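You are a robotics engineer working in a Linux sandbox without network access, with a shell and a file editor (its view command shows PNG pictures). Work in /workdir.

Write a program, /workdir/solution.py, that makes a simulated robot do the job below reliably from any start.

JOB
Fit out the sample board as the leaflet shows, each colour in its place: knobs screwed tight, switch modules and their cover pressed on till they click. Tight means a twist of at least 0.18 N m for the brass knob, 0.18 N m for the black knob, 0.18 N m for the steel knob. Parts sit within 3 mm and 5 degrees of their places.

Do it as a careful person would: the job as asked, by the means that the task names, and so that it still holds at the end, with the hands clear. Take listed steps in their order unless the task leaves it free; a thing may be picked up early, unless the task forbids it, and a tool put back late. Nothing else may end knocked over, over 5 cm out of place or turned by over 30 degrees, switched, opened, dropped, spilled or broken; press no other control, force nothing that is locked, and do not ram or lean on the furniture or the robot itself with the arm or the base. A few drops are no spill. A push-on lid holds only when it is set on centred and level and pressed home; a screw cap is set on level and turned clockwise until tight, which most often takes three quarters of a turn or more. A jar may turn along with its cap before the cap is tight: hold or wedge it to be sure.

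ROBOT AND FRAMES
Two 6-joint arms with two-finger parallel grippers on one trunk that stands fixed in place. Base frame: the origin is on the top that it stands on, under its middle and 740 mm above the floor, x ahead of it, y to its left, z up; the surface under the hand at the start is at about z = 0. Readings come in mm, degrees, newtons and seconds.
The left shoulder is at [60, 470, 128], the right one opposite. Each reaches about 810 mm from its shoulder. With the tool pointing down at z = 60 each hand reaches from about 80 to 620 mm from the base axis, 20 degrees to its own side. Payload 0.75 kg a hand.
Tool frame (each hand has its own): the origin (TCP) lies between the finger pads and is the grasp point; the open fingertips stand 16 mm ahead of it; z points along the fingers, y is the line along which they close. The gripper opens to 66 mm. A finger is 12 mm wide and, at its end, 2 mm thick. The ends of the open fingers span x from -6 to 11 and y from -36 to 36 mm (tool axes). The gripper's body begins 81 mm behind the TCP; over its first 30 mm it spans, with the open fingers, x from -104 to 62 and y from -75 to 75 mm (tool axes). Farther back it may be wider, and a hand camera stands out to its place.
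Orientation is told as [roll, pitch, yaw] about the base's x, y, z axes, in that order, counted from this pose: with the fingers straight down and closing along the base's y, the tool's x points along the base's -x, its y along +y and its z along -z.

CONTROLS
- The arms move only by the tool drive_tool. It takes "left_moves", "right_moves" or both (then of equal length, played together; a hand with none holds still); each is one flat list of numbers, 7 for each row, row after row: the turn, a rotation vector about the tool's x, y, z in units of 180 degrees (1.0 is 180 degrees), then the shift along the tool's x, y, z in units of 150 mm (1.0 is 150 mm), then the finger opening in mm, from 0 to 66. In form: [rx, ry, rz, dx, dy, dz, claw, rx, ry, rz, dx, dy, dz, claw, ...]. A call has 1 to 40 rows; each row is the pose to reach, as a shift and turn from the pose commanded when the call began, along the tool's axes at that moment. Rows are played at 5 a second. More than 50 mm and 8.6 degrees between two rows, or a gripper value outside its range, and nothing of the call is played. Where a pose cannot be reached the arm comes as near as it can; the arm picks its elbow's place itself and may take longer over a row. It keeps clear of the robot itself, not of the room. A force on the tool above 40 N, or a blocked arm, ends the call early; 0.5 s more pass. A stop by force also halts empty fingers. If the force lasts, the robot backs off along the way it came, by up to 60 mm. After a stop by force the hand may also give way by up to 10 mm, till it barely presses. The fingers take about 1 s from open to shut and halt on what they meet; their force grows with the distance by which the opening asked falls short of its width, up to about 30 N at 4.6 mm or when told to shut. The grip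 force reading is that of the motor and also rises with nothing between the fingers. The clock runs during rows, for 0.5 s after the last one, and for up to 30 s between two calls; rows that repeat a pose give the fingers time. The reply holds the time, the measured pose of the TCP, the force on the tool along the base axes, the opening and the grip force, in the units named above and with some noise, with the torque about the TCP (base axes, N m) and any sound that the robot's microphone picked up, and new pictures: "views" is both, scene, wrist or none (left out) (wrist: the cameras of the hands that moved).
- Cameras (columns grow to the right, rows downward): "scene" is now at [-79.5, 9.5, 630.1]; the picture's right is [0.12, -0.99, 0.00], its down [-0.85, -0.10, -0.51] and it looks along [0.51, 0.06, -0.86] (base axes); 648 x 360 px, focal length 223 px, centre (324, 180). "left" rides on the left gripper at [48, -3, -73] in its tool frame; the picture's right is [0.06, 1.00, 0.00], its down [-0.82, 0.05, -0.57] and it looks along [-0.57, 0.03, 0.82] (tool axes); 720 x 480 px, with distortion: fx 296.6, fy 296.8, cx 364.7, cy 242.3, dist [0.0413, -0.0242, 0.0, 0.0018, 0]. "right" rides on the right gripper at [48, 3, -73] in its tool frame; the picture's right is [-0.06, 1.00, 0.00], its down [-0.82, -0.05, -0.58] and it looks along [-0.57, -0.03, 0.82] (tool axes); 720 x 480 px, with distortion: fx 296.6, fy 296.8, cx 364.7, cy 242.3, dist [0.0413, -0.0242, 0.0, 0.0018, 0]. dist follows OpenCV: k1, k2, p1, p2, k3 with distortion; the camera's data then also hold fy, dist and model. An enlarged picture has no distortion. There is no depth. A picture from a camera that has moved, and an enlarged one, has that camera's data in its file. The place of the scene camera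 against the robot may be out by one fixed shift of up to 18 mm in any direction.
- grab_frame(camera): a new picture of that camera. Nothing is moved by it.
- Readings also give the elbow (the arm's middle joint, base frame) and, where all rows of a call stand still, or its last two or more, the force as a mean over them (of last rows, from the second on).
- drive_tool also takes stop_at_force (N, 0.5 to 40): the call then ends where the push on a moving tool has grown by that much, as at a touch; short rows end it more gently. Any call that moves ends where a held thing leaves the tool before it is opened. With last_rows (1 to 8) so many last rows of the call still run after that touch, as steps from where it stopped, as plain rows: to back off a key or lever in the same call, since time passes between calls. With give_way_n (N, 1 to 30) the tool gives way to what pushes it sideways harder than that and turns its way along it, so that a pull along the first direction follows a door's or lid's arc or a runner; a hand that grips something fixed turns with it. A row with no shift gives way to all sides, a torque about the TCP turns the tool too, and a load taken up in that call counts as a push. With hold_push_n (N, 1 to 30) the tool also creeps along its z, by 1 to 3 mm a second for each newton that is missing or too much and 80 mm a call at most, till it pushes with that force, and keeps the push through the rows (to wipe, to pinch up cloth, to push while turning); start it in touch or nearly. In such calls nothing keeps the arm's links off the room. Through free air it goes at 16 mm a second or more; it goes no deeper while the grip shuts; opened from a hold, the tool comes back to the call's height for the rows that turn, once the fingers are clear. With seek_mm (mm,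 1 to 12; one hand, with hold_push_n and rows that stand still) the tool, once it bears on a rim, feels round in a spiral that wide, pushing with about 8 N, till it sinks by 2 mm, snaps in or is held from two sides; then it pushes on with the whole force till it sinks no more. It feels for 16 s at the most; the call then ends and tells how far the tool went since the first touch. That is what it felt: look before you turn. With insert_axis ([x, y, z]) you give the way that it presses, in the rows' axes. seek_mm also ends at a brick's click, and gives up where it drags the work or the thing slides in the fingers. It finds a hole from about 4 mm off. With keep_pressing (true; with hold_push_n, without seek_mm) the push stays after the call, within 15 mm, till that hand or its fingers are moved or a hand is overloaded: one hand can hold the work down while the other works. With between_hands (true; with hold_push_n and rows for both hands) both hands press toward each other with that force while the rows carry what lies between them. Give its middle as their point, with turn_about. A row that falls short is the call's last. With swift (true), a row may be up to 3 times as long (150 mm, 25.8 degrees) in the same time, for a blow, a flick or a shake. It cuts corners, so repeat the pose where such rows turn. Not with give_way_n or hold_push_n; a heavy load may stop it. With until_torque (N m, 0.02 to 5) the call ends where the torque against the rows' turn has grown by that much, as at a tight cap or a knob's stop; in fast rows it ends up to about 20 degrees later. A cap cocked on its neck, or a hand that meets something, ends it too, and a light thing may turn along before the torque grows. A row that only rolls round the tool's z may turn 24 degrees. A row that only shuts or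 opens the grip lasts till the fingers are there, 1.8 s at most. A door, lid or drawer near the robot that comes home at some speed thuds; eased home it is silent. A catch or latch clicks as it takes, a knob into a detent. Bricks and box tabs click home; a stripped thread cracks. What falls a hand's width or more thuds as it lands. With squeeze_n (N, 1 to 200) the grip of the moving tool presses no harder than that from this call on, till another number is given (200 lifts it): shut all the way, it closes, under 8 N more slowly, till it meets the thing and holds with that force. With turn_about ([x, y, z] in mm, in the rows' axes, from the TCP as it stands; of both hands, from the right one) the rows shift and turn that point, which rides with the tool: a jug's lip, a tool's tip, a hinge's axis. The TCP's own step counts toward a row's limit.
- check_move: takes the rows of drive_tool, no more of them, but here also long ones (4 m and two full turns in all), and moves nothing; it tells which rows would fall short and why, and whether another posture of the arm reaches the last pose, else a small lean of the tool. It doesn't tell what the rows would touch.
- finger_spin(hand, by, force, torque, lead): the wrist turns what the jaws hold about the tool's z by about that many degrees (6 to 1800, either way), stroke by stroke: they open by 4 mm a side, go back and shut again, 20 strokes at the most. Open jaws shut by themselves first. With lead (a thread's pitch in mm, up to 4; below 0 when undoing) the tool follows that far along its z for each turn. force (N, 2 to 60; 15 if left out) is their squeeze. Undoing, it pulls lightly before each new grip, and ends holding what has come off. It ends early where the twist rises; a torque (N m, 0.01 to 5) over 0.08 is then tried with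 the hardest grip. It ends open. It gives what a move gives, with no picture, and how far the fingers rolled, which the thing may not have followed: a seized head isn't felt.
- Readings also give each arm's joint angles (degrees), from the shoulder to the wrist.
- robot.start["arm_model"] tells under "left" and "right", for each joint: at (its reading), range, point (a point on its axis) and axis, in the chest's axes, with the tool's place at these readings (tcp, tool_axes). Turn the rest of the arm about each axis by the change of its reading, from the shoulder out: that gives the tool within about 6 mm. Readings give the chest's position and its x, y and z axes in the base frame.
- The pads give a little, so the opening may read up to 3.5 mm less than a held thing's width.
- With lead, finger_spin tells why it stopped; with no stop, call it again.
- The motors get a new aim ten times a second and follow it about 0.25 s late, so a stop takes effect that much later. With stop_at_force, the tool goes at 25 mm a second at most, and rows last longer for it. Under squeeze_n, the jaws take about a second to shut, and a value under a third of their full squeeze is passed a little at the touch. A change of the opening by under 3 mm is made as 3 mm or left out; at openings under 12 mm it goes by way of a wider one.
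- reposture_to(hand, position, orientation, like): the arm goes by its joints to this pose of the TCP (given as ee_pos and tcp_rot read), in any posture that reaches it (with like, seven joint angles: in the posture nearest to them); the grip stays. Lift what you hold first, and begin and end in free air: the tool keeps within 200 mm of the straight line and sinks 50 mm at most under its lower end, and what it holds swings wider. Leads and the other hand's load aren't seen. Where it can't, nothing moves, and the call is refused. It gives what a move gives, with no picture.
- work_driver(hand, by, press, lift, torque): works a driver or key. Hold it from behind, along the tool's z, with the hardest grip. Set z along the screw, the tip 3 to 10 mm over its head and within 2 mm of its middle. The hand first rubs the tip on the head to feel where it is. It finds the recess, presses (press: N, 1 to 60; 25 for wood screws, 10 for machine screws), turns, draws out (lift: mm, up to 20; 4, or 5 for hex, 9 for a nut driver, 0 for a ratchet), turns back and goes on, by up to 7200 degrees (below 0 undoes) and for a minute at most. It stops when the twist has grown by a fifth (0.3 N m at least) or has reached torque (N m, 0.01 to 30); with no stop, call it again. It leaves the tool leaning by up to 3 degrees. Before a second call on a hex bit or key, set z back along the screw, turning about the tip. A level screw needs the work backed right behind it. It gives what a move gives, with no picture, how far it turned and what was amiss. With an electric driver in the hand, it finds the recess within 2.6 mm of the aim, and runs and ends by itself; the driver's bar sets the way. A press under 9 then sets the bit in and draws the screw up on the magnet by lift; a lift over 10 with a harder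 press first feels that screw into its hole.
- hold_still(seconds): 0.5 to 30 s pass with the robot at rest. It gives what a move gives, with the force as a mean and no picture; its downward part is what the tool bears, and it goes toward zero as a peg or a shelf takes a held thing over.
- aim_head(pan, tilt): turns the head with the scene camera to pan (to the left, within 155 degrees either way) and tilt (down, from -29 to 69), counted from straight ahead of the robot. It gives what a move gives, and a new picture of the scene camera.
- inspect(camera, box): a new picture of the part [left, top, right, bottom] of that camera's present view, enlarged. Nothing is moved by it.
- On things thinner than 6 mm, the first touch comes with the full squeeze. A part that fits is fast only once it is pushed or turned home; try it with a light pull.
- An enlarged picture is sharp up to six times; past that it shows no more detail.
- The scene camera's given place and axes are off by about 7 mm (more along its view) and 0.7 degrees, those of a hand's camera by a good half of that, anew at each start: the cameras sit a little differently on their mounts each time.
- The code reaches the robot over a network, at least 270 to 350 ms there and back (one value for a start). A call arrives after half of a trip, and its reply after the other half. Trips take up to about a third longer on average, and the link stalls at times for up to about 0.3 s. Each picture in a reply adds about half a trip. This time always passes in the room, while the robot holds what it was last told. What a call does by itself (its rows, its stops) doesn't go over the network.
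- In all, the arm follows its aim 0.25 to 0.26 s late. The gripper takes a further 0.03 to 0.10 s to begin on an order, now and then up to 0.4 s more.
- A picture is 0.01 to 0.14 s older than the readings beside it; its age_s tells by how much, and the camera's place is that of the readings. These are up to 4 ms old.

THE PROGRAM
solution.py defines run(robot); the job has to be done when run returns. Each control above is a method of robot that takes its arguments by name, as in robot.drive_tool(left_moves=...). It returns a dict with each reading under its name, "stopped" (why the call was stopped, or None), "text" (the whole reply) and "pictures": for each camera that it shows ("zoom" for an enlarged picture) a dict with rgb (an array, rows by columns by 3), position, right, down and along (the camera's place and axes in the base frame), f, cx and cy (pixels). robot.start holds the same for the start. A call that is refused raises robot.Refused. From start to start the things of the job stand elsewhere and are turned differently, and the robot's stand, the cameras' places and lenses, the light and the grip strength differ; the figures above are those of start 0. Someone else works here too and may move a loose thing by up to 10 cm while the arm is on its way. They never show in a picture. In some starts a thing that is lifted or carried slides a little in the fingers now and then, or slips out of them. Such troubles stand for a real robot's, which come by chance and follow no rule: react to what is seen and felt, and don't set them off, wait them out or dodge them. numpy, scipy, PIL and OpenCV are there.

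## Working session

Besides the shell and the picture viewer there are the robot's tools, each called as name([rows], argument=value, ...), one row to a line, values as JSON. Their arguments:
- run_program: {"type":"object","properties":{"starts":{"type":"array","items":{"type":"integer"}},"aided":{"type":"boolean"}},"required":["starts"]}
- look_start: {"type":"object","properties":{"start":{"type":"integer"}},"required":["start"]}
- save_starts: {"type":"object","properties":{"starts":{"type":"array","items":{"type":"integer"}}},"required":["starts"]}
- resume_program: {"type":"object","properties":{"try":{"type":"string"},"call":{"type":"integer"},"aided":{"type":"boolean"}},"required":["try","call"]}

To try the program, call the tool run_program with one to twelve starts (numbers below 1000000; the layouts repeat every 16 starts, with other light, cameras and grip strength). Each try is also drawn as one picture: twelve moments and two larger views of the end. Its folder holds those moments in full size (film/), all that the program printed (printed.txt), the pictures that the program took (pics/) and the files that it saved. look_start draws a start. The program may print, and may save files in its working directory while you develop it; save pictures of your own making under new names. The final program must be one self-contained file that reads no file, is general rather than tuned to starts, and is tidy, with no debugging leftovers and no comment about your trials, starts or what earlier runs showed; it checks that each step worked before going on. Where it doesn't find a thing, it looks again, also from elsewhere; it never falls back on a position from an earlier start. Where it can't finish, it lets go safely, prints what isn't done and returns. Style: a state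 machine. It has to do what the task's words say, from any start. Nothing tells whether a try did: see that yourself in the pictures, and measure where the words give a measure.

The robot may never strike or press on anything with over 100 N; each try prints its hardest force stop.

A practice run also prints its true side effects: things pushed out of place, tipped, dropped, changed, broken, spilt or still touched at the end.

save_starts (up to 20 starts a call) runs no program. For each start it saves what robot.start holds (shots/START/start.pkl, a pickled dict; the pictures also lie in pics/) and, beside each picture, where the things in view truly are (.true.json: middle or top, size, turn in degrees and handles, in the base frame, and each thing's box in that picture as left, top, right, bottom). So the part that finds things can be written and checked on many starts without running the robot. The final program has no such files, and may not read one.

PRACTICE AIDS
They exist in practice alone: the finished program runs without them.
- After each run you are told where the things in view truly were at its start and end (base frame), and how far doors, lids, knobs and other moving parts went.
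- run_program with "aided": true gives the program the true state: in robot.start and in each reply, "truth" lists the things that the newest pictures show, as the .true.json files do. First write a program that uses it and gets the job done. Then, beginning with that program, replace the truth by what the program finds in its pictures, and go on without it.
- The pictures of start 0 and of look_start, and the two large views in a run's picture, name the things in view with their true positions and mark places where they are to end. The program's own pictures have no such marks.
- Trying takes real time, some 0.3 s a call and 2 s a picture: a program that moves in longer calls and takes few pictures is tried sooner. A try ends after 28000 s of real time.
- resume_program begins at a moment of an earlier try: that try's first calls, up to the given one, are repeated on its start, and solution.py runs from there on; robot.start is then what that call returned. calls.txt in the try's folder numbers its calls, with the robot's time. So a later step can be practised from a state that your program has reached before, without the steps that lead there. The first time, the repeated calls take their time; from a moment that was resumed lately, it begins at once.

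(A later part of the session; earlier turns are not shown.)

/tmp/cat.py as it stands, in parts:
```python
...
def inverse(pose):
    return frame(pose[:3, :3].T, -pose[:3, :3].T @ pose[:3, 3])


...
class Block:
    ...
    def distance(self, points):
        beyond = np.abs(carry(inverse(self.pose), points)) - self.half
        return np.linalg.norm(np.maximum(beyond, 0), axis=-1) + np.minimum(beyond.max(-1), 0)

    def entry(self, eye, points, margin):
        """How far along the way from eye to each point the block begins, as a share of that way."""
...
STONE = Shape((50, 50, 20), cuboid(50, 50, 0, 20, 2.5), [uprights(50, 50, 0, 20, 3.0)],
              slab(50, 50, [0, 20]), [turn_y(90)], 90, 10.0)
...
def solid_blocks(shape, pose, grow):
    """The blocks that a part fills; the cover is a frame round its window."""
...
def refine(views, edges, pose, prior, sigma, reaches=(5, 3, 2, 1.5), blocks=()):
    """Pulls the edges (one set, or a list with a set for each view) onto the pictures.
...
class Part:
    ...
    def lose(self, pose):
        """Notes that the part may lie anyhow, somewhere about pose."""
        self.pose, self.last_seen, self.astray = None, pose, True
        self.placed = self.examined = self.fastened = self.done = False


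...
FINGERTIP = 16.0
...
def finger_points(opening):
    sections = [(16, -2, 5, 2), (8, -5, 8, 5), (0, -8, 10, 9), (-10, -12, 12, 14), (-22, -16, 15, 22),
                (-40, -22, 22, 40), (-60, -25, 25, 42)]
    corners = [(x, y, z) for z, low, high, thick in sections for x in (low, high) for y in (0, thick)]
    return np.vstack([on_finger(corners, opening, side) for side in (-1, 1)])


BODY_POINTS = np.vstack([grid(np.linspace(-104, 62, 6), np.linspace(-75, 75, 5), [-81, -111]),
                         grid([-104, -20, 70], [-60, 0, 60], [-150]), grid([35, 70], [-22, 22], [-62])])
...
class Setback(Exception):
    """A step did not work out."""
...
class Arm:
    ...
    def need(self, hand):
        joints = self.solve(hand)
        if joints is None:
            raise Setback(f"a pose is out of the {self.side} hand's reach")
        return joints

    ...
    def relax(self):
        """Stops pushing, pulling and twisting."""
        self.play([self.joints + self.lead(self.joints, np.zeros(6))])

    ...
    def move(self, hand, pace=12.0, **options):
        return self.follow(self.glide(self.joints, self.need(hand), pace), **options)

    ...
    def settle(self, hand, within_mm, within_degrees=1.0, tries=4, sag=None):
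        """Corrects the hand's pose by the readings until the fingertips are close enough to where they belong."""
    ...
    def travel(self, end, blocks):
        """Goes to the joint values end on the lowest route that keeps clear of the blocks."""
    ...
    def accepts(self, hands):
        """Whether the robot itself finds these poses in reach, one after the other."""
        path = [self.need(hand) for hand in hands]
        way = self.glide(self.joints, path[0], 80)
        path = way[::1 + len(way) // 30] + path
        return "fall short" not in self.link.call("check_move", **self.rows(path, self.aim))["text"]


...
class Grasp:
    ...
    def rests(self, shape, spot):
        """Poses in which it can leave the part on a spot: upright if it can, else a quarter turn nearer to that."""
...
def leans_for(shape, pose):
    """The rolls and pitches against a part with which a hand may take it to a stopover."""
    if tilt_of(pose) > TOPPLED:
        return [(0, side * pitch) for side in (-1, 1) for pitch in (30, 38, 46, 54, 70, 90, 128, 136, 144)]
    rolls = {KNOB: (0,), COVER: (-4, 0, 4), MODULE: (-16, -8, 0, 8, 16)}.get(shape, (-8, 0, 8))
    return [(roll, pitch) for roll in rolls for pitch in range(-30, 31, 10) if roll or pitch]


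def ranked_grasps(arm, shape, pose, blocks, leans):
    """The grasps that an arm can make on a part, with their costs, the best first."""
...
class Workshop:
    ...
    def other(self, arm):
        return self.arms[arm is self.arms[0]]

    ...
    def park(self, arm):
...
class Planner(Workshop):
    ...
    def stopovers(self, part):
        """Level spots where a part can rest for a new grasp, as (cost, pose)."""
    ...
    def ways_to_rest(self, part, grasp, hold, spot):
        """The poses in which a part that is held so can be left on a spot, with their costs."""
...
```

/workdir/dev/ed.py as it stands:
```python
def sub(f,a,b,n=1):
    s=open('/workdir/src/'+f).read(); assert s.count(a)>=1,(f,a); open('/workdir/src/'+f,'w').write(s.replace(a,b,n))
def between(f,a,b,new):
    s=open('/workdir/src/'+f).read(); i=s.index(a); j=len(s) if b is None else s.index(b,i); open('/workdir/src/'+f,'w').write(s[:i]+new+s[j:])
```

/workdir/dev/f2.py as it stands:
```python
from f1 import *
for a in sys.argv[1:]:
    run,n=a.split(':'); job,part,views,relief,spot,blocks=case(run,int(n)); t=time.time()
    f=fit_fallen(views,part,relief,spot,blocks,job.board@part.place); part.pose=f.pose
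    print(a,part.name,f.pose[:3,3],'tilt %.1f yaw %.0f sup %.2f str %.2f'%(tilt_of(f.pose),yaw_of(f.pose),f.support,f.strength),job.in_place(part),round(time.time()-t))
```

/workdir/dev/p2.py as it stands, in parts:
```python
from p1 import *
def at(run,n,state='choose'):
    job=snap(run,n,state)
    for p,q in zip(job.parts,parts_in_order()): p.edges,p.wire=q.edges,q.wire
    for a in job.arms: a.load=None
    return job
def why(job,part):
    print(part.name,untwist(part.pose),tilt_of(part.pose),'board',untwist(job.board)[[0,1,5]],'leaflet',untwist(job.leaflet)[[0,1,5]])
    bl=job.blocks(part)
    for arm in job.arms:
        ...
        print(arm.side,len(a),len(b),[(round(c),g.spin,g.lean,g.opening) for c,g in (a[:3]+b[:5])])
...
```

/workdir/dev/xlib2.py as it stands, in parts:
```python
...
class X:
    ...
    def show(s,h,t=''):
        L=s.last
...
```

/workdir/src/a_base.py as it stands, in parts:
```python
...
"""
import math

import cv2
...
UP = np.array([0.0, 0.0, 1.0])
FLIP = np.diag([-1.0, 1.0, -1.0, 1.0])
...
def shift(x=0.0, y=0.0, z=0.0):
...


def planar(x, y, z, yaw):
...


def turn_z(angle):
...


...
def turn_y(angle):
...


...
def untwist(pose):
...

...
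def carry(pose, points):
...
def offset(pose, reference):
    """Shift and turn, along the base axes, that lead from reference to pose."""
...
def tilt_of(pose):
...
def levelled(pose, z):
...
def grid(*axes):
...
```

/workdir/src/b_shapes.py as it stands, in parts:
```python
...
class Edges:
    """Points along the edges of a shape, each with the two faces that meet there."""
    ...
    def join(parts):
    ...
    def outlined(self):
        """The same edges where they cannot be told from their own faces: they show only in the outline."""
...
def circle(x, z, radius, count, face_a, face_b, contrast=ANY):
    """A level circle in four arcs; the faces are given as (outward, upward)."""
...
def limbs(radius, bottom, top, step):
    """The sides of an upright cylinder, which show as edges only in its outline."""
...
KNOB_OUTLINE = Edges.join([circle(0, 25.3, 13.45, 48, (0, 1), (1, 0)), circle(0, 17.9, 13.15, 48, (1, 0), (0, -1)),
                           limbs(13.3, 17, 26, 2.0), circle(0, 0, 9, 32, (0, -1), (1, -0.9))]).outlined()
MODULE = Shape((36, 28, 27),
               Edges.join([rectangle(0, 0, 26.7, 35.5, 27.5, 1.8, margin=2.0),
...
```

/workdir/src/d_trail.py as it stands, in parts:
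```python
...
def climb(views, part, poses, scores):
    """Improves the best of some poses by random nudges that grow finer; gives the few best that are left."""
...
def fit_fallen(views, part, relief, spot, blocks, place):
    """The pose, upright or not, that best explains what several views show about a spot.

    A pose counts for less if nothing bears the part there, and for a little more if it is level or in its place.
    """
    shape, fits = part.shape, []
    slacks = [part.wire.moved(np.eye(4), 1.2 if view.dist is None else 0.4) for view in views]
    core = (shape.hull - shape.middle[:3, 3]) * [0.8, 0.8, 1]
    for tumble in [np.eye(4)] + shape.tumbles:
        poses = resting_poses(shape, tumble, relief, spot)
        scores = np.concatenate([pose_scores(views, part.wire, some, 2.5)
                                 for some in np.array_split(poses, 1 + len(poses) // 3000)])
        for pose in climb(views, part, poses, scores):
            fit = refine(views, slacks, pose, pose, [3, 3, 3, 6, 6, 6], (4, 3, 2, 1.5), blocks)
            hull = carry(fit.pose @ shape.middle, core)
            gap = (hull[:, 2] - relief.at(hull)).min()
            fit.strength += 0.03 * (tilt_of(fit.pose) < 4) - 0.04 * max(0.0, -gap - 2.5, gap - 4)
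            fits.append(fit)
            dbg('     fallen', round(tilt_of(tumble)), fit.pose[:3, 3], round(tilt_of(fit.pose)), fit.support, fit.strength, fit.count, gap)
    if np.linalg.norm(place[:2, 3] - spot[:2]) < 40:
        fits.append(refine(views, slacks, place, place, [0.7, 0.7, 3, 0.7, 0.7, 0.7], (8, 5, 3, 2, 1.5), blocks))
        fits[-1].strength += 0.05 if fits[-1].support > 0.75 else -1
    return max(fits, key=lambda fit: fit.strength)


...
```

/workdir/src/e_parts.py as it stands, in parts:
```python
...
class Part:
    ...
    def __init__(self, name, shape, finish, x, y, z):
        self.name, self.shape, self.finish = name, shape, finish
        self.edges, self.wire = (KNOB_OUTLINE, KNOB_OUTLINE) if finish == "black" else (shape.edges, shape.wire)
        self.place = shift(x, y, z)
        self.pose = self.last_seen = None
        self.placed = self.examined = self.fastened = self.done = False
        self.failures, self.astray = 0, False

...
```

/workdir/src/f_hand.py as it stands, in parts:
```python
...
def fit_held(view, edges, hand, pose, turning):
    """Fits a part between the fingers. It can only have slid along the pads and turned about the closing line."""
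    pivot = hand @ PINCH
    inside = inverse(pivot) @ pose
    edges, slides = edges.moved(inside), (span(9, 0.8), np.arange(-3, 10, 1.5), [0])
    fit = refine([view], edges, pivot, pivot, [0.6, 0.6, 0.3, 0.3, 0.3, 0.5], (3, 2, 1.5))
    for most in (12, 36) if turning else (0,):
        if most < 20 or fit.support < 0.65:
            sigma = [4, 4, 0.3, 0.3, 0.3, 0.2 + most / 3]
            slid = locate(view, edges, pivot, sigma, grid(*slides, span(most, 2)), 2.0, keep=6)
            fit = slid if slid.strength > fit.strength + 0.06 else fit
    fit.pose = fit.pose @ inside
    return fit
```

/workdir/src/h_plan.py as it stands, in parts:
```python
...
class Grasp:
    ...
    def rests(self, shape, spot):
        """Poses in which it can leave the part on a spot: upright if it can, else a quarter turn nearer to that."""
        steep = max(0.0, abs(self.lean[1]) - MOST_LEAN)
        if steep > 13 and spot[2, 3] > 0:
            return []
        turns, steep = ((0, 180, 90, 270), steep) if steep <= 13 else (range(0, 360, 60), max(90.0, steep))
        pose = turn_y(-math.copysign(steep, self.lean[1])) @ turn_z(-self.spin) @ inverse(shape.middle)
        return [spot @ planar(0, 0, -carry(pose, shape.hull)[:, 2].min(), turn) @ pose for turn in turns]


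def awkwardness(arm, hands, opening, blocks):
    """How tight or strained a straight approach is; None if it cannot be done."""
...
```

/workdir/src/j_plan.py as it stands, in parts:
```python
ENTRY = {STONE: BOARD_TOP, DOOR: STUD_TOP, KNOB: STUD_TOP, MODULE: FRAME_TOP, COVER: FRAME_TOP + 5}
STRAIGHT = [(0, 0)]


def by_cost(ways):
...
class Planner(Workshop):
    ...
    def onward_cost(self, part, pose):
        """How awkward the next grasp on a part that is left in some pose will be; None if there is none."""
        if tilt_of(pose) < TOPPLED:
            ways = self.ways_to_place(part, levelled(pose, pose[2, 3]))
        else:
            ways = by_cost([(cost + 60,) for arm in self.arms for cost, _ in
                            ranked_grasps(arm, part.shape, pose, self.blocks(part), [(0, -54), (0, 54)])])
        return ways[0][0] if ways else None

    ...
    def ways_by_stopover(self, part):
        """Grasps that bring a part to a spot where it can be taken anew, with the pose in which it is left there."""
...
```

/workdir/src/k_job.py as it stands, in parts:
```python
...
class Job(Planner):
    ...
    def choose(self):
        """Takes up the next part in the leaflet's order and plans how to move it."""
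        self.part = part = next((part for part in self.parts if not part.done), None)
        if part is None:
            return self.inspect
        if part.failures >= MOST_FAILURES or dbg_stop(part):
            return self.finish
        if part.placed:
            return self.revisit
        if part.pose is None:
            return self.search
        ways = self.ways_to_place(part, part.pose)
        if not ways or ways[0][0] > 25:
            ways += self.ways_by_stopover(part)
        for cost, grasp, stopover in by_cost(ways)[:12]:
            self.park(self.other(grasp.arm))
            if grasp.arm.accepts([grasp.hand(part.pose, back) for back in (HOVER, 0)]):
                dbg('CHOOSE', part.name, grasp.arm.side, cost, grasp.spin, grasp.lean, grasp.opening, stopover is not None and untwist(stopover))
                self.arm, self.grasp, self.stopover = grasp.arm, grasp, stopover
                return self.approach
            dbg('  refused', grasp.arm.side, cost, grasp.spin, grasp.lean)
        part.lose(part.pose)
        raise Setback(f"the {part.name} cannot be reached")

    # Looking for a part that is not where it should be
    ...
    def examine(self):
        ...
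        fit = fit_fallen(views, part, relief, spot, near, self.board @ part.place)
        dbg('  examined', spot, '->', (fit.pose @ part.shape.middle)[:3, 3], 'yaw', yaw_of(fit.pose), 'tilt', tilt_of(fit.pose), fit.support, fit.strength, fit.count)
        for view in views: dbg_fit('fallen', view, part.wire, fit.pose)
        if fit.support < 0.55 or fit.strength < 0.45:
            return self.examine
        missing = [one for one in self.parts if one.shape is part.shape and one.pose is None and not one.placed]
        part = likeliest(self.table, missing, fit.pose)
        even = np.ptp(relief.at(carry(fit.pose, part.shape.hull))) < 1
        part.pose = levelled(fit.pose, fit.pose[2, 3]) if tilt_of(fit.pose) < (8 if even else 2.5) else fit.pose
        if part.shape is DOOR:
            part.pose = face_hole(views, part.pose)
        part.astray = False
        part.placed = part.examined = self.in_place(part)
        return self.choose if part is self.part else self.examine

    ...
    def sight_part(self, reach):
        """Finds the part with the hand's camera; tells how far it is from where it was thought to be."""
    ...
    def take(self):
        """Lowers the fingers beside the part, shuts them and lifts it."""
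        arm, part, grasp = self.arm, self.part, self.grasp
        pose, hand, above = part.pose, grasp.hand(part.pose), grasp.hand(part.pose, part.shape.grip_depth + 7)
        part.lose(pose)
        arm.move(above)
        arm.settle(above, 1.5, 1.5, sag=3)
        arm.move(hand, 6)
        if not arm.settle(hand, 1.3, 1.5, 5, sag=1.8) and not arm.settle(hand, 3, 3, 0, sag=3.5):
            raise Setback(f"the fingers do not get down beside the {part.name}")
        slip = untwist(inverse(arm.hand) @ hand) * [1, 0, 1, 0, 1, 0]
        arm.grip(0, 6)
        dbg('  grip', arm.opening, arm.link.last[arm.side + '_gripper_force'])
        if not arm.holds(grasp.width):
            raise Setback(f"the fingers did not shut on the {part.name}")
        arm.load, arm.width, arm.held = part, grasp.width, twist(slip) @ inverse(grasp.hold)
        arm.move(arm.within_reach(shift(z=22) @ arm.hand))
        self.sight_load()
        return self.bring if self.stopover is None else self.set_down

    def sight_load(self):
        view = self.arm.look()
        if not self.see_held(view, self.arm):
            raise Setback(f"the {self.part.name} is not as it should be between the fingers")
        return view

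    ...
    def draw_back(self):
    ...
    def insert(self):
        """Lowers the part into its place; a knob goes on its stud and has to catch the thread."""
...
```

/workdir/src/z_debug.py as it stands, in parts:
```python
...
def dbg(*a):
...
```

```bash
cd /workdir; python3 - <<'E'
import sys; sys.path.insert(0,'dev')
from ed import *
sub('h_plan.py','''        turns, steep = ((0, 180, 90, 270), steep) if steep <= 13 else (range(0, 360, 60), max(90.0, steep))
''','''        turns, steep = ((0, 180, 90, 270), steep) if steep <= 13 else (range(0, 360, 60), max(90.0, steep + 12))
''')
s=open('src/j_plan.py').read().rstrip('\n')+'''

    def ways_to_drag(self, part):
        """Ways to draw a part into the open by the shut fingertips on its top, as (cost, arm, hand, step)."""
        blocks, hull, ways = self.blocks(part), carry(part.pose, part.shape.hull), []
        middles = np.array([block.pose[:3, 3] for block in solid_blocks(part.shape, part.pose, 0.0)])
        tops = middles + UP * (200 - 200 * np.min(
            [block.entry(middles + 200 * UP, middles, 0.0) for block in solid_blocks(part.shape, part.pose, 0.0)], 0))[:, None]
        steps = []
        for heading in range(0, 360, 30):
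            step = DRAG * turn_z(heading)[:3, 0]
            rooms = np.array([[block.distance(hull + share * step).min() for block in blocks] for share in (0, 0.2, 0.5, 1)])
            if (rooms >= np.minimum(rooms[0] - 0.3, 5)).all():
                onward = self.onward_cost(part, shift(*step) @ part.pose)
                steps.append((min(onward or 150, 150) / 3 - min(rooms[-1].min(), 40) - 4 * min(rooms[1].min(), 5), step))
        for base_cost, step in by_cost(steps)[:4]:
            for arm in self.arms:
                for top, (yaw, pitch) in itertools.product(tops, grid(range(-90, 91, 30), (0, -15, -30))):
                    hand = planar(*top, yaw) @ turn_y(pitch) @ shift(z=FINGERTIP) @ FLIP
                    cost = awkwardness(arm, [hand, shift(z=25) @ hand, shift(*step) @ hand], 0.0, blocks)
                    if cost is not None:
                        ways.append((base_cost + cost + top[2] - 0.3 * pitch + abs(yaw) / 30, arm, hand, step))
        return by_cost(ways)


'''
open('src/j_plan.py','w').write(s)
sub('j_plan.py','''STRAIGHT = [(0, 0)]
''','''STRAIGHT = [(0, 0)]
DRAG = 45.0
''')
sub('a_base.py','import math\n','import itertools\nimport math\n')
sub('k_job.py','''        part.lose(part.pose)
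        raise Setback(f"the {part.name} cannot be reached")
''','''        return self.drag_out
''')
sub('k_job.py','''    def sight_load(self):
''','''    def drag_out(self):
        """Presses the shut fingertips on a part that cannot be gripped where it lies, and draws it into the open."""
        part = self.part
        for _, arm, hand, step in self.ways_to_drag(part)[:8]:
            self.park(self.other(arm))
            if arm.accepts([shift(z=25) @ hand, hand, shift(*step) @ hand]):
                break
        else:
            part.lose(part.pose)
            raise Setback(f"the {part.name} cannot be reached")
        dbg('DRAG', part.name, arm.side, untwist(hand @ FLIP), step, untwist(part.pose))
        self.arm, arm.claw, pose = arm, 0.0, part.pose
        part.failures += 1
        arm.travel(arm.need(shift(z=25) @ hand), self.blocks())
        self.sight_part(16)
        hand = shift(*offset(part.pose, pose)[:2]) @ hand
        part.lose(shift(*step) @ part.pose)
        arm.move(shift(z=7) @ hand)
        arm.settle(shift(z=7) @ hand, 1.5, 2.0, sag=3)
        arm.move(hand, 3, push=7.0)
        dbg('  pressed', offset(arm.hand, hand), arm.force)
        arm.move(shift(*step) @ shift(z=min(0.0, arm.hand[2, 3] - hand[2, 3])) @ hand, 4, push=7.0)
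        dbg('  dragged', offset(arm.hand, shift(*step) @ hand), arm.force)
        arm.relax()
        self.draw_back()
        return self.choose

    def sight_load(self):
''')
sub('k_job.py','''        part.pose = levelled(fit.pose, fit.pose[2, 3]) if tilt_of(fit.pose) < (8 if even else 2.5) else fit.pose
''','''        pose = fit.pose
        if part.shape is STONE:  # It is the same either way up.
            pose = min(pose, pose @ shift(z=STONE.height) @ FLIP, key=tilt_of)
        part.pose = levelled(pose, pose[2, 3]) if tilt_of(pose) < (8 if even else 2.5) else pose
''')
sub('k_job.py','''        self.sight_load()
        return self.bring if self.stopover is None else self.set_down
''','''        if self.stopover is not None:
            return self.set_down
        self.sight_load()
        return self.bring
''')
E
sed -i 's/min(pose, pose @ shift(z=STONE.height) @ FLIP, key=tilt_of)/min((pose, pose @ shift(z=STONE.height) @ FLIP), key=tilt_of)/' src/k_job.py
cd dev; python3 - <<'E'
from p2 import *
for r,n in (('022_start32',1541),('022_start45',831),('022_start44',606),('022_start33',1718),('022_start44',1793),('022_start44',1458)):
    job=at(r,n); p=job.part; t=time.time(); w=job.ways_to_drag(p); t=time.time()-t
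    print(r,n,p.name,p.pose[:3,3],round(tilt_of(p.pose)),len(job.ways_by_stopover(p)),len(w),round(t,1),w and (round(w[0][0]),w[0][1].side,untwist(w[0][2]@FLIP),w[0][3]))
E
```

```text
022_start32 1541 near switch module [501.23 -76.61   7.67] 66 0 33 0.2 (42, 'right', array([501.16, -64.94,  43.82,   0.  , -15.  ,   0.  ]), array([ 22.5 , -38.97,   0.  ]))
022_start45 831 brass knob [394.34 245.85  26.72] 180 0 84 0.4 (17, 'left', array([394.34, 245.74,  42.72,   0.  ,   0.  ,   0.  ]), array([38.97, 22.5 ,  0.  ]))
022_start44 606 blue door [406.47 241.74   0.6 ] 0 0 84 0.5 (-41, 'left', array([406.47, 241.74,  34.6 ,   0.  ,   0.  ,   0.  ]), array([22.5 , 38.97,  0.  ]))
022_start33 1718 switch cover [ 354.63 -168.57    0.1 ] 0 0 245 1.3 (-50, 'right', array([ 354.87, -189.47,   26.1 ,    0.  ,    0.  ,    0.  ]), array([ -0., -45.,   0.]))
022_start44 1793 switch cover [ 425.45 -148.42   18.14] 43 0 327 1.2 (-41, 'right', array([ 425.61, -167.19,   30.47,    0.  ,    0.  ,    0.  ]), array([ -0., -45.,   0.]))
022_start44 1458 far switch module [ 655.96 -278.06   -0.57] 0 12 3 0.2 (-3, 'right', array([ 651.96, -284.99,   40.29,   15.69,  -27.18,   58.57]), array([-38.97, -22.5 ,   0.  ]))
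```

```bash
cd /workdir/dev; python3 - <<'E'
from p2 import *
job=at('022_start45',831); p=job.part; arm=job.arms[0]; bl=job.blocks(p)
G=ranked_grasps(arm,p.shape,p.pose,bl,leans_for(p.shape,p.pose)); print([(round(c),g.spin,g.lean[1]) for c,g in G])
g=G[0][1]
for c,spot in job.stopovers(p)[4:]:
    w=job.ways_to_rest(p,g,g.hold,spot); print(spot[:2,3],[(round(c),round(tilt_of(d)),job.onward_cost(p,d)) for c,d in w])
    d=g.rests(p.shape,spot)[0]; h=d@g.hold; print('   hand',h[:3,3],tilt_of(h@FLIP),carry(h,BODY_POINTS)[:,2].min(),carry(h,finger_points(g.opening))[:,2].min())
E
```

```text
[(66, 280, -144), (66, 260, -144), (67, 240, -144), (67, 220, -144), (72, 280, -144), (72, 260, -144), (73, 240, -144), (73, 220, -144), (74, 40, 144), (74, 60, 144), (75, 80, 144), (75, 100, 144), (76, 140, 144), (78, 280, -144), (78, 260, -144), (78, 120, 144), (78, 240, -144), (79, 220, -144), (81, 80, 136), (82, 100, 136), (82, 140, 136), (86, 120, 136), (88, 0, 144), (98, 160, 144)]
[160.   0.] [(40, 114, None), (46, 114, None), (51, 114, None), (51, 114, None), (52, 114, None)]
   hand [159.98  -0.    24.25] 29.99999999999998 42.942610750079496 7.892629254893258
[140.   0.] [(37, 114, None), (43, 114, None), (51, 114, None), (60, 114, None), (60, 114, None)]
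   hand [139.98  -0.    24.25] 29.99999999999998 42.942610750079496 7.892629254893258
[ 320. -300.] []
   hand [ 319.98 -300.     24.25] 29.99999999999998 42.942610750079496 7.892629254893258
[ 340. -320.] []
   hand [ 339.98 -320.     24.25] 29.99999999999998 42.942610750079496 7.892629254893258
[320. 300.] [(34, 114, None), (35, 114, None), (36, 114, None), (41, 114, None), (45, 114, None), (50, 114, None)]
   hand [319.98 300.    24.25] 29.99999999999998 42.942610750079496 7.892629254893258
[340. 300.] [(34, 114, None), (35, 114, None), (36, 114, None), (41, 114, None), (45, 114, None), (49, 114, None)]
   hand [339.98 300.    24.25] 29.99999999999998 42.942610750079496 7.892629254893258
```

```bash
cd /workdir; python3 - <<'E'
import sys; sys.path.insert(0,'dev')
from ed import *
sub('j_plan.py','''            ways = by_cost([(cost + 60,) for arm in self.arms for cost, _ in
                            ranked_grasps(arm, part.shape, pose, self.blocks(part), [(0, -54), (0, 54)])])
''','''            leans = [(0, side * (tilt_of(pose) - 36)) for side in (-1, 1)]
            ways = by_cost([(cost + 60,) for arm in self.arms
                            for cost, _ in ranked_grasps(arm, part.shape, pose, self.blocks(part), leans)])
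''')
E
cd dev; python3 - <<'E'
from p2 import *
job=at('022_start45',831); p=job.part; print([(round(c),g.spin,g.lean,round(tilt_of(d))) for c,g,d in job.ways_by_stopover(p)[:3]])
E
grep -n "black knob" ../runs/022_start44/trace.txt | grep -v STATE | head -20; python3 story.py 022_start44 'black knob' 40 | cut -c1-170 | head -50
```

```text
[(223, 280, (0, -144), 114), (224, 280, (0, -144), 114), (224, 260, (0, -144), 114)]
13:  20    22    black knob ([263.70 376.23 0.01] 1.41)
802:1014  1834 CHOOSE black knob left 0.02 0 (0 0) 43.00 False
805:1017  1846   see black knob [-0.27 -0.19 -0.16 0.02 -0.02 -1.01] 1.00 1.00 58
806:1020  1850   see black knob [-0.47 -0.09 0.73 -0.09 -0.09 2.34] 1.00 0.98 58
815:1028  1866 DROP black knob [328.52 175.99 80.82]
816:1029  1868 SETBACK bring the black knob slipped out
822:1039  1876    black knob False
888:1072  1957 CHOOSE black knob left 214.43 80 (0 -128) 43.00 [307.00 299.87 13.00 -62.17 73.34 -61.43]
891:1075  1974   see black knob [0.94 -1.96 -0.09 0.61 0.49 20.17] 0.55 0.37 29
892:1075  1974 SETBACK approach the black knob is not where it was
898:1087  1988    black knob False
922:1102  2014 CHOOSE black knob left 198.89 280 (0 -128) 43.00 [307.00 299.87 13.00 61.55 74.10 62.29]
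925:1105  2033   see black knob [1.22 -2.87 -5.67 7.11 0.78 5.43] 0.94 0.80 62
927:1106  2033 CHOOSE black knob left 201.47 280 (0 -128) 43.00 [307.00 299.87 13.00 61.55 74.10 62.29]
930:1109  2040   see black knob [-14.03 -9.81 -1.67 -1.97 -2.15 -10.00] 0.33 0.22 14
931:1109  2040 SETBACK approach the black knob is not where it was
937:1121  2053    black knob False
961:1136  2079 CHOOSE black knob left 207.50 0 (0 -128) 43.00 [307.00 299.87 13.20 -0.45 90.00 0.45]
964:1139  2096   see black knob [-3.19 0.57 2.26 -1.16 -5.44 0.73] 0.76 0.64 50
965:1142  2100   see black knob [-0.91 -0.60 -0.38 -0.01 1.62 5.10] 0.78 0.68 45
== 022_start44 black knob
1028 DROP [328.5 175.9 80.8] 
1029 SETBACK bring the slipped out <[351 180 36] y-29 t95>
1044  leads [360.0 182.0] [340.0 240.0] [328.5 175.4] [386.0 240.0] [220.0 180.0] 
1053  examined [342.85 175.11 45.00] -> [372.86 162.74 66.35] yaw -172.98 tilt 136.17 0.97 0.44 64 <[351 180 36] y-29 t95>
1062  examined [341.31 240.74 18.00] -> [346.30 250.45 10.00] yaw 33.32 tilt 68.41 0.51 0.40 141 <[351 180 36] y-29 t95>
1071  examined [328.52 175.44 45.00] -> [349.66 182.30 45.65] yaw -143.75 tilt 157.58 0.78 0.56 170 <[351 180 36] y-29 t95>
1072 CHOOSE left 214.4 80 (0 -128) 43.0 [307.0 299.8 13.0 -62.1 73.3 -61.4] 
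1075  see [0.94 -1.96 -0.09 0.61 0.49 20.17] 0.55 0.37 29 
1075 SETBACK approach the is not where it was <[351 180 36] y-29 t95>
1092  leads [362.0 182.0] [340.0 240.0] [346.2 185.8] [386.0 240.0] [220.0 182.0] 
1101  examined [344.77 175.11 45.00] -> [377.84 159.27 70.90] yaw -164.18 tilt 176.24 0.83 0.57 43 <[351 180 36] y-29 t95>
1102 CHOOSE left 198.8 280 (0 -128) 43.0 [307.0 299.8 13.0 61.5 74.1 62.2] 
1105  see [1.22 -2.87 -5.67 7.11 0.78 5.43] 0.94 0.80 62 
1106 CHOOSE left 201.4 280 (0 -128) 43.0 [307.0 299.8 13.0 61.5 74.1 62.2] 
1109  see [-14.03 -9.81 -1.67 -1.97 -2.15 -10.00] 0.33 0.22 14 
1109 SETBACK approach the is not where it was <[351 180 36] y-29 t95>
1126  leads [362.0 182.0] [340.0 240.0] [378.9 154.0] [386.0 240.0] [220.0 182.0] 
1135  examined [344.77 175.11 45.00] -> [351.21 180.07 39.97] yaw 148.98 tilt 111.18 0.91 0.68 234 <[351 180 36] y-29 t95>
1136 CHOOSE left 207.5 0 (0 -128) 43.0 [307.0 299.8 13.2 -0.4 90.0 0.4] 
1139  see [-3.19 0.57 2.26 -1.16 -5.44 0.73] 0.76 0.64 50 
1142  see [-0.91 -0.60 -0.38 -0.01 1.62 5.10] 0.78 0.68 45 
1170  leads [324.0 300.0] [340.0 238.0] [309.0 299.1] [386.0 240.0] [220.0 180.0] 
1179  examined [325.26 300.93 18.00] -> [328.81 306.80 15.75] yaw 103.35 tilt 98.56 0.91 0.74 259 <[328 308 13] y-5 t90>
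1191 SETBACK choose the cannot be reached <[328 308 13] y-5 t90>
1195 GIVEN UP  
```

```bash
cd /workdir/dev; cat showf.py; python3 showf.py 022_start44 1135; sed -n 1060,1066p ../runs/022_start44/trace.txt >/dev/null; grep -n "^1053\|^1101\|^1135" ../runs/022_start44/trace.txt | grep fallen | cut -c1-120 | awk 'NR<=16'
```

```text
"""showf.py RUN N : the views of an examine, cropped"""
from show import *
run,n=sys.argv[1],int(sys.argv[2]); L=log(run); ims=[]
for f in L['fits']:
    if f['n']==n and f['tag']=='fallen':
        v=get_view(run,f); e=Edges(**f['edges']); at=v.pixels(carry(f['pose'],e.point)); c=at.mean(0); r=max(np.ptp(at,axis=0).max()*.8,50); k=360/(2*r)
        im=draw(v,e,f['pose'],None,(255,0,255),(),k); im=np.pad(im,((400,400),(400,400),(0,0))); c=(c*k).astype(int)+400
        ims.append(im[c[1]-180:c[1]+180,c[0]-180:c[0]+180])
cv2.imwrite('/tmp/show.png',np.hstack(ims)[...,::-1])
for c in L['calls']:
    if n-4<c['n']<=n:
        for t in c.get('truth') or []:
            if t['name'].split()[0] in f['part'] and t['name'].split()[1] in f['part']: print(c['n'],{k:t[k] for k in('name','centre','yaw','tilt') if k in t})
1132 {'name': 'switch cover', 'centre': [433.0, -239.0, 5.0], 'yaw': -170.0, 'tilt': 0}
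1133 {'name': 'switch cover', 'centre': [433.0, -239.0, 5.0], 'yaw': -170.0, 'tilt': 0}
1134 {'name': 'switch cover', 'centre': [433.0, -239.0, 5.0], 'yaw': -170.0, 'tilt': 0}
1135 {'name': 'switch cover', 'centre': [433.0, -239.0, 5.0], 'yaw': -170.0, 'tilt': 0}
828:1053  1902      fallen 0 [367.51 185.09 17.86] 32 0.84 -0.65 167 -35.08
829:1053  1902      fallen 0 [368.10 177.69 25.39] 51 0.73 -0.94 171 -39.23
830:1053  1902      fallen 0 [368.24 166.83 49.20] 28 0.68 -0.08 143 -19.14
831:1053  1902      fallen 0 [358.49 175.66 16.19] 20 0.80 0.37 177 -7.23
832:1053  1902      fallen 90 [362.83 165.06 74.90] 132 0.96 0.41 77 -15.28
833:1053  1902      fallen 90 [359.12 163.51 71.13] 119 0.80 0.24 81 -15.41
834:1053  1902      fallen 90 [374.26 174.63 20.36] 47 0.86 -1.19 171 -49.27
835:1053  1902      fallen 90 [342.64 182.95 45.73] 122 0.84 -0.18 191 -24.05
836:1053  1902      fallen 73 [342.22 182.31 49.04] 128 0.84 0.07 189 -17.88
837:1053  1902      fallen 73 [376.62 173.27 26.13] 59 0.78 -1.06 164 -44.80
838:1053  1902      fallen 73 [366.45 175.06 21.74] 42 0.72 -1.03 168 -40.61
839:1053  1902      fallen 73 [370.12 170.40 49.95] 29 0.65 -0.09 141 -18.53
840:1053  1902      fallen 180 [364.56 166.24 75.73] 136 0.97 0.44 64 -15.28
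841:1053  1902      fallen 180 [341.45 179.11 49.83] 130 0.85 -0.21 184 -24.60
842:1053  1902      fallen 180 [354.00 183.17 55.43] 160 0.83 -0.46 152 -30.73
843:1053  1902      fallen 180 [371.30 155.85 83.26] 159 0.65 0.33 49 -9.75
```

View /tmp/show.png

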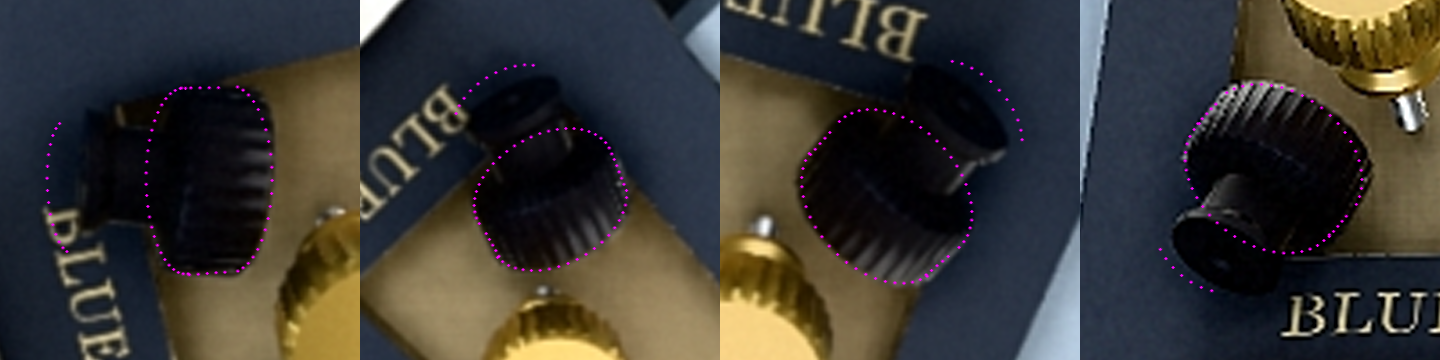

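```bash
cd /workdir/dev; python3 showf.py 022_start44 1179 >/dev/null; cp /tmp/show.png /tmp/a.png; grep -h "examined" ../runs/022_start*/trace.txt | awk '$13>60 && $13<125' | head -0; for s in 32 33 41 44 45 47; do python3 story.py 022_start$s 'brass knob' 40 | grep examined | sed "s/^/$s /" | cut -c1-150; done | head -20
```

```text
32  893  examined [325.26 262.83 18.00] -> [330.65 263.71 13.85] yaw 68.74 tilt 71.46 0.95 0.74 313 <[325 265 13] y-81 t71>
33  820  examined [451.72 250.77 18.00] -> [449.19 251.69 14.49] yaw -12.01 tilt 0.56 0.86 0.84 267 <[441 257 13] y57 t0>
41  836  examined [433.60 226.69 18.00] -> [434.72 227.06 14.19] yaw -48.13 tilt 87.81 0.92 0.77 358 <[428 228 14] y27 t90>
41  886  examined [292.21 111.30 59.00] -> [293.94 110.15 55.13] yaw -35.25 tilt 2.73 0.97 0.84 297 <[288 111 54] y39 t0>
44  863  examined [362.47 174.82 39.00] -> [373.15 178.65 36.18] yaw 11.32 tilt 42.36 0.96 0.84 309 <[370 179 36] y27 t43>
45  831  examined [385.56 240.77 18.00] -> [394.34 245.74 13.72] yaw 165.54 tilt 179.52 0.94 0.84 348 <[394 246 13] y196 t180>
45  857  examined [385.56 240.77 18.00] -> [394.45 245.83 13.73] yaw 170.61 tilt 179.51 0.92 0.83 342 <[394 246 13] y196 t180>
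45  883  examined [385.56 240.77 18.00] -> [394.40 245.99 13.55] yaw 168.06 tilt 179.75 0.92 0.84 343 <[394 246 13] y196 t180>
45  909  examined [385.56 240.77 18.00] -> [394.19 245.77 14.07] yaw -171.44 tilt 179.60 0.92 0.84 345 <[394 246 13] y196 t180>
47 1081  examined [196.87 230.78 18.00] -> [195.15 228.62 13.67] yaw 20.91 tilt 2.85 0.97 0.91 280 <[191 225 13] y131 t0>
```

View /tmp/a.png

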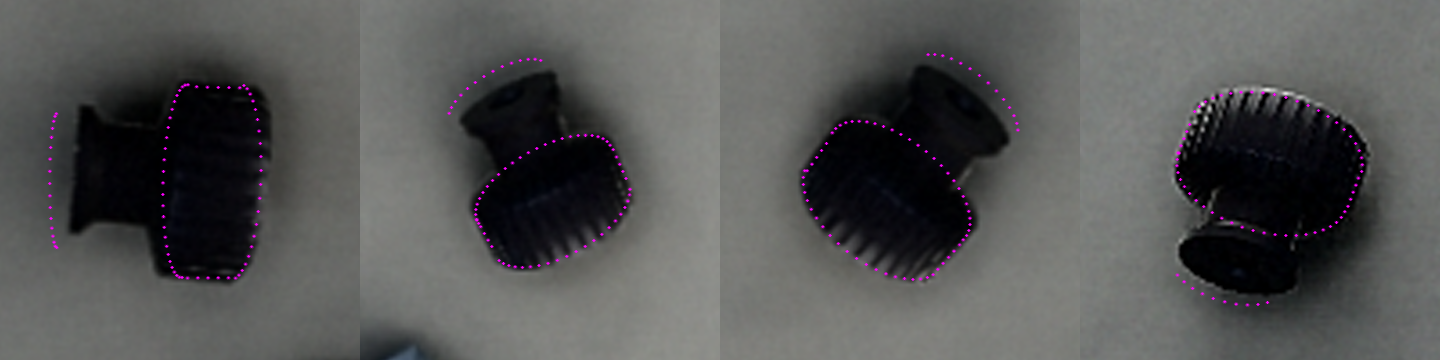

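```bash
cd /workdir; python3 - <<'E'
import sys; sys.path.insert(0,'dev')
from ed import *
sub('b_shapes.py','''                           limbs(13.3, 17, 26, 2.0), circle(0, 0, 9, 32, (0, -1), (1, -0.9))]).outlined()
''','''                           limbs(13.3, 17, 26, 2.0)]).outlined()
KNOB_SILHOUETTE = Edges.join([circle(0, 25.8, 12.8, 48, (0, 1), (1, 0.1)), circle(0, 14.3, 12.9, 40, (1, -0.1), (0, -1)),
                              limbs(13.4, 14, 26, 2.0), limbs(6.8, 2.5, 11, 2.0),
                              circle(0, 0.3, 8.8, 32, (0, -1), (1, -0.2))]).outlined()
''')
sub('e_parts.py','(KNOB_OUTLINE, KNOB_OUTLINE)','(KNOB_OUTLINE, KNOB_SILHOUETTE)')
sub('d_trail.py','''            fit.strength += 0.03 * (tilt_of(fit.pose) < 4) - 0.04 * max(0.0, -gap - 2.5, gap - 4)
''','''            fit.strength *= min(1.0, fit.count / 140)
            fit.strength += 0.03 * (tilt_of(fit.pose) < 4) - 0.04 * max(0.0, -gap - 2.5, gap - 4)
''')
E
cd dev; for s in 32 33 41 44 45 47; do python3 story.py 022_start$s 'black knob' 60 | grep examined | sed "s/^/$s /" | cut -c1-150; done; grep -h examined ../runs/02[12]_start*/trace.txt | awk '{print $NF}' | sort -n | awk '{a[NR]=$1} END{for(i=1;i<=20;i++) printf "%s ",a[int(NR*i/20)]; print ""}'
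```

```text
32 1068  examined [383.44 96.28 57.00] -> [392.29 97.30 50.39] yaw -5.66 tilt 4.74 1.00 0.96 232 <[386 98 52] y191 t0>
33 1100  examined [332.58 29.28 45.00] -> [333.23 2.74 42.77] yaw -4.96 tilt 55.43 0.77 0.58 200 <[336 32 40] y47 t71>
41 1053  examined [509.84 108.31 18.00] -> [525.75 113.11 15.85] yaw -179.66 tilt 173.76 0.89 0.75 210 <[521 114 13] y155 t180>
41 1101  examined [331.27 300.93 18.00] -> [341.43 306.94 12.71] yaw 2.09 tilt 1.64 0.76 0.62 177 <[336 306 14] y62 t90>
41 1142  examined [339.29 304.95 18.00] -> [359.70 310.74 12.68] yaw 178.86 tilt 70.24 0.84 0.75 204 <[339 310 14] y11 t90>
44 1053  examined [342.85 175.11 45.00] -> [372.86 162.74 66.35] yaw -172.98 tilt 136.17 0.97 0.44 64 <[351 180 36] y-29 t95>
44 1062  examined [341.31 240.74 18.00] -> [346.30 250.45 10.00] yaw 33.32 tilt 68.41 0.51 0.40 141 <[351 180 36] y-29 t95>
44 1071  examined [328.52 175.44 45.00] -> [349.66 182.30 45.65] yaw -143.75 tilt 157.58 0.78 0.56 170 <[351 180 36] y-29 t95>
44 1101  examined [344.77 175.11 45.00] -> [377.84 159.27 70.90] yaw -164.18 tilt 176.24 0.83 0.57 43 <[351 180 36] y-29 t95>
44 1135  examined [344.77 175.11 45.00] -> [351.21 180.07 39.97] yaw 148.98 tilt 111.18 0.91 0.68 234 <[351 180 36] y-29 t95>
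44 1179  examined [325.26 300.93 18.00] -> [328.81 306.80 15.75] yaw 103.35 tilt 98.56 0.91 0.74 259 <[328 308 13] y-5 t90>
45  952  examined [389.49 115.38 45.00] -> [413.22 115.72 42.22] yaw 71.61 tilt 39.78 0.94 0.80 225 <[413 116 43] y248 t52>
47 1244  examined [290.74 70.87 57.00] -> [291.08 70.80 51.07] yaw 33.55 tilt 5.56 1.00 0.99 230 <[288 68 52] y-5 t0>
137 201 229 248 280 305 372 392 402 435 454 463 471 500 528 549 564 606 647 680 
```

```bash
cd /workdir/dev; sed -i 's/part.name,f.pose\[:3,3\]/part.name,(f.pose@part.shape.middle)[:3,3],f.count/' f2.py; for a in 022_start32:1068 022_start33:1100 022_start41:1053 022_start41:1101 022_start41:1142 022_start44:1053 022_start44:1071 022_start44:1101 022_start44:1135 022_start44:1179 022_start45:952 022_start47:1244; do python3 f2.py $a & done; wait; nproc
```

```text
022_start41:1053 black knob [526.53 112.31  14.08] 265 tilt 179.5 yaw -170 sup 0.86 str 0.70 False 170
022_start41:1142 black knob [345.3  308.9   15.55] 312 tilt 94.0 yaw 109 sup 0.95 str 0.84 False 173
022_start41:1101 black knob [342.95 304.8   15.53] 313 tilt 87.6 yaw -20 sup 0.96 str 0.76 False 175
022_start47:1244 black knob [290.3   69.71  52.98] 233 tilt 19.1 yaw 18 sup 0.92 str 0.85 False 171
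022_start44:1101 black knob [353.6  179.29  36.5 ] 300 tilt 94.6 yaw 80 sup 0.96 str 0.80 False 174
022_start33:1100 black knob [334.9    0.82  42.88] 209 tilt 139.7 yaw -149 sup 0.74 str 0.47 False 175
022_start32:1068 black knob [391.83  97.26  51.52] 249 tilt 2.6 yaw 7 sup 0.90 str 0.86 False 174
022_start44:1135 black knob [353.6  179.29  35.93] 295 tilt 94.9 yaw -120 sup 0.95 str 0.79 False 176
022_start45:952 black knob [412.99 116.01  43.66] 292 tilt 50.0 yaw 6 sup 0.94 str 0.80 False 175
2
```

```bash
cd /workdir/dev; python3 showf.py 022_start33 1100 >/dev/null; cp /tmp/show.png /tmp/a.png;  python3 showf.py 022_start47 1244 >/dev/null; python3 -c "
import cv2,numpy as np
a=cv2.imread('/tmp/a.png');b=cv2.imread('/tmp/show.png');w=max(a.shape[1],b.shape[1])
cv2.imwrite('/tmp/a.png',np.vstack([np.pad(x,((0,0),(0,w-x.shape[1]),(0,0))) for x in (a,b)]))"; python3 f2.py 022_start44:1053 022_start44:1071
```

```text
022_start44:1053 black knob [353.97 179.28  35.34] 288 tilt 96.6 yaw 82 sup 0.95 str 0.79 False 10
022_start44:1071 black knob [350.85 181.95  43.07] 210 tilt 156.9 yaw -143 sup 0.77 str 0.53 False 9
```

View /tmp/a.png

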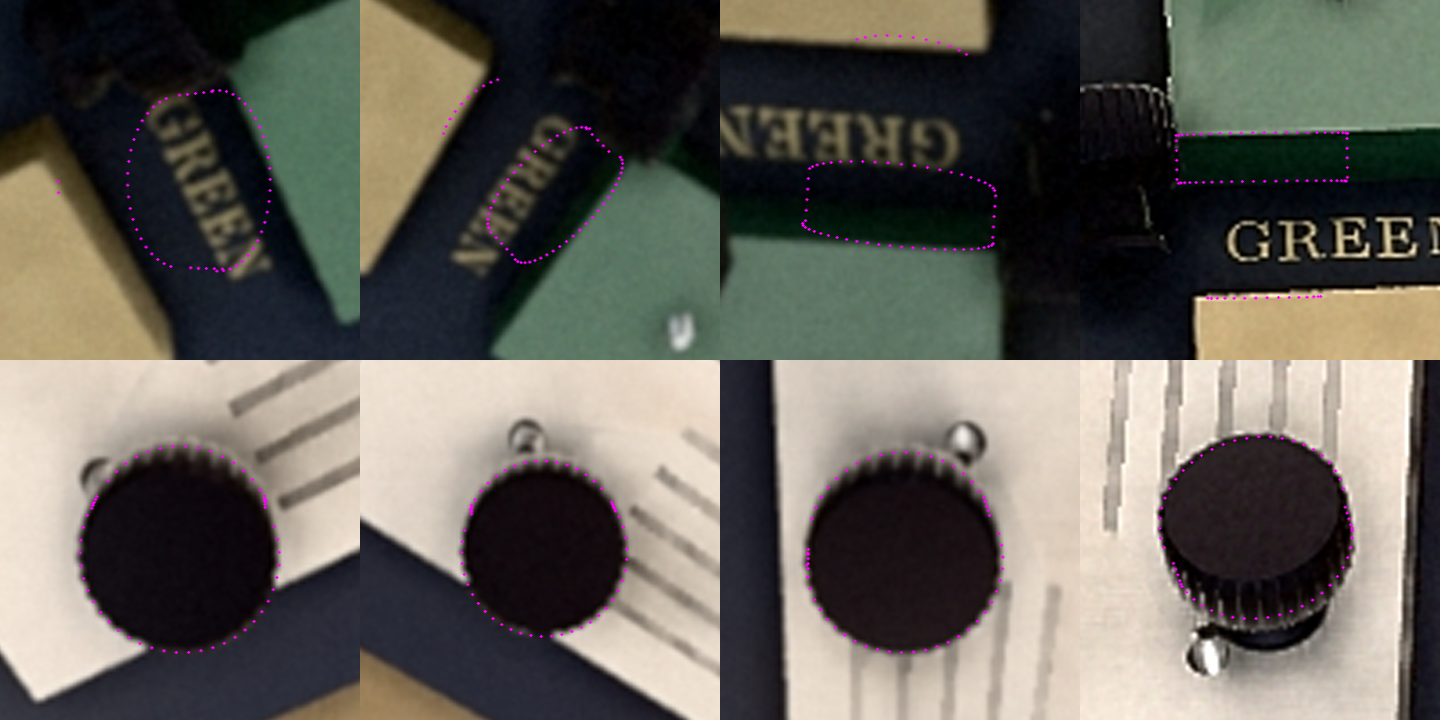

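```bash
cd /workdir; python3 - <<'E'
import sys; sys.path.insert(0,'dev')
from ed import *
between('d_trail.py','''        for pose in climb(views, part, poses, scores):''','''            hull = carry(''','''        starts = [(pose, 6) for pose in climb(views, part, poses, scores)]
        if tilt_of(starts[0][0]) < 25:
            middle = starts[0][0] @ shape.middle
            starts.append((levelled(middle, middle[2, 3]) @ inverse(shape.middle), 0.5))
        for pose, lean in starts:
            fit = refine(views, slacks, pose, pose, [3, 3, 3, lean, lean, 6], (4, 3, 2, 1.5), blocks)
''')
E
cd dev; python3 f2.py 022_start47:1244 022_start32:1068 022_start45:952 & python3 f2.py 021_start46:385 022_start44:863 022_start47:358; wait
```

```text
021_start46:385 white door [369.09  -9.94  48.81] 579 tilt 28.7 yaw 177 sup 0.92 str 0.79 False 4
022_start44:863 brass knob [373.15 178.65  36.18] 309 tilt 42.4 yaw 11 sup 0.96 str 0.84 False 9
022_start47:358 limestone sample [250.84 -50.9   41.5 ] 385 tilt 171.4 yaw 90 sup 0.98 str 0.89 False 8
022_start47:1244 black knob [290.3   69.71  52.98] 233 tilt 19.1 yaw 18 sup 0.92 str 0.85 False 8
022_start32:1068 black knob [391.57  97.12  51.66] 258 tilt 0.1 yaw 64 sup 0.92 str 0.87 False 8
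022_start45:952 black knob [412.99 116.01  43.66] 292 tilt 50.0 yaw 6 sup 0.94 str 0.80 False 9
```

```bash
cd /workdir; python3 - <<'E'
import sys; sys.path.insert(0,'dev')
from ed import *
between('b_shapes.py','KNOB_SILHOUETTE =','MODULE =','''KNOB_SILHOUETTE = Edges.join([circle(0, 25.3, 13.4, 48, (0, 1), (1, 0)), circle(0, 17.9, 13.2, 48, (1, 0), (1, -0.6)),
                              circle(0, 14.3, 12.7, 40, (1, -0.6), (0, -1)), limbs(13.4, 14, 26, 2.0),
                              limbs(6.8, 2.5, 11, 2.0), circle(0, 0.3, 8.8, 32, (0, -1), (1, -0.7))]).outlined()
''')
E
cd dev; python3 f2.py 022_start47:1244 022_start32:1068 022_start45:952 022_start41:1053 022_start44:1071 & python3 f2.py 022_start41:1101 022_start41:1142 022_start44:1053 022_start44:1179 022_start44:1101; wait
```

```text
022_start47:1244 black knob [291.37  71.6   51.2 ] 259 tilt 0.0 yaw -8 sup 0.90 str 0.92 False 10
022_start32:1068 black knob [391.61  97.23  50.69] 271 tilt 0.1 yaw -13 sup 0.94 str 0.89 False 10
022_start45:952 black knob [413.15 115.83  43.39] 286 tilt 47.7 yaw 106 sup 0.95 str 0.80 False 10
022_start41:1053 black knob [525.78 111.41  16.28] 261 tilt 172.8 yaw 166 sup 0.88 str 0.72 False 9
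022_start44:1071 black knob [359.43 181.72  35.19] 218 tilt 40.0 yaw -83 sup 0.82 str 0.58 False 10
022_start41:1101 black knob [342.96 304.83  15.52] 307 tilt 87.5 yaw -22 sup 0.94 str 0.76 False 10
022_start41:1142 black knob [345.5  308.89  15.35] 315 tilt 91.6 yaw 106 sup 0.95 str 0.83 False 10
022_start44:1053 black knob [354.96 184.06  32.63] 223 tilt 35.2 yaw -27 sup 0.77 str 0.33 False 11
022_start44:1179 black knob [330.87 306.83  14.02] 318 tilt 88.7 yaw 84 sup 0.96 str 0.89 False 10
022_start44:1101 black knob [352.83 179.43  37.02] 279 tilt 106.6 yaw 100 sup 0.91 str 0.74 False 10
```

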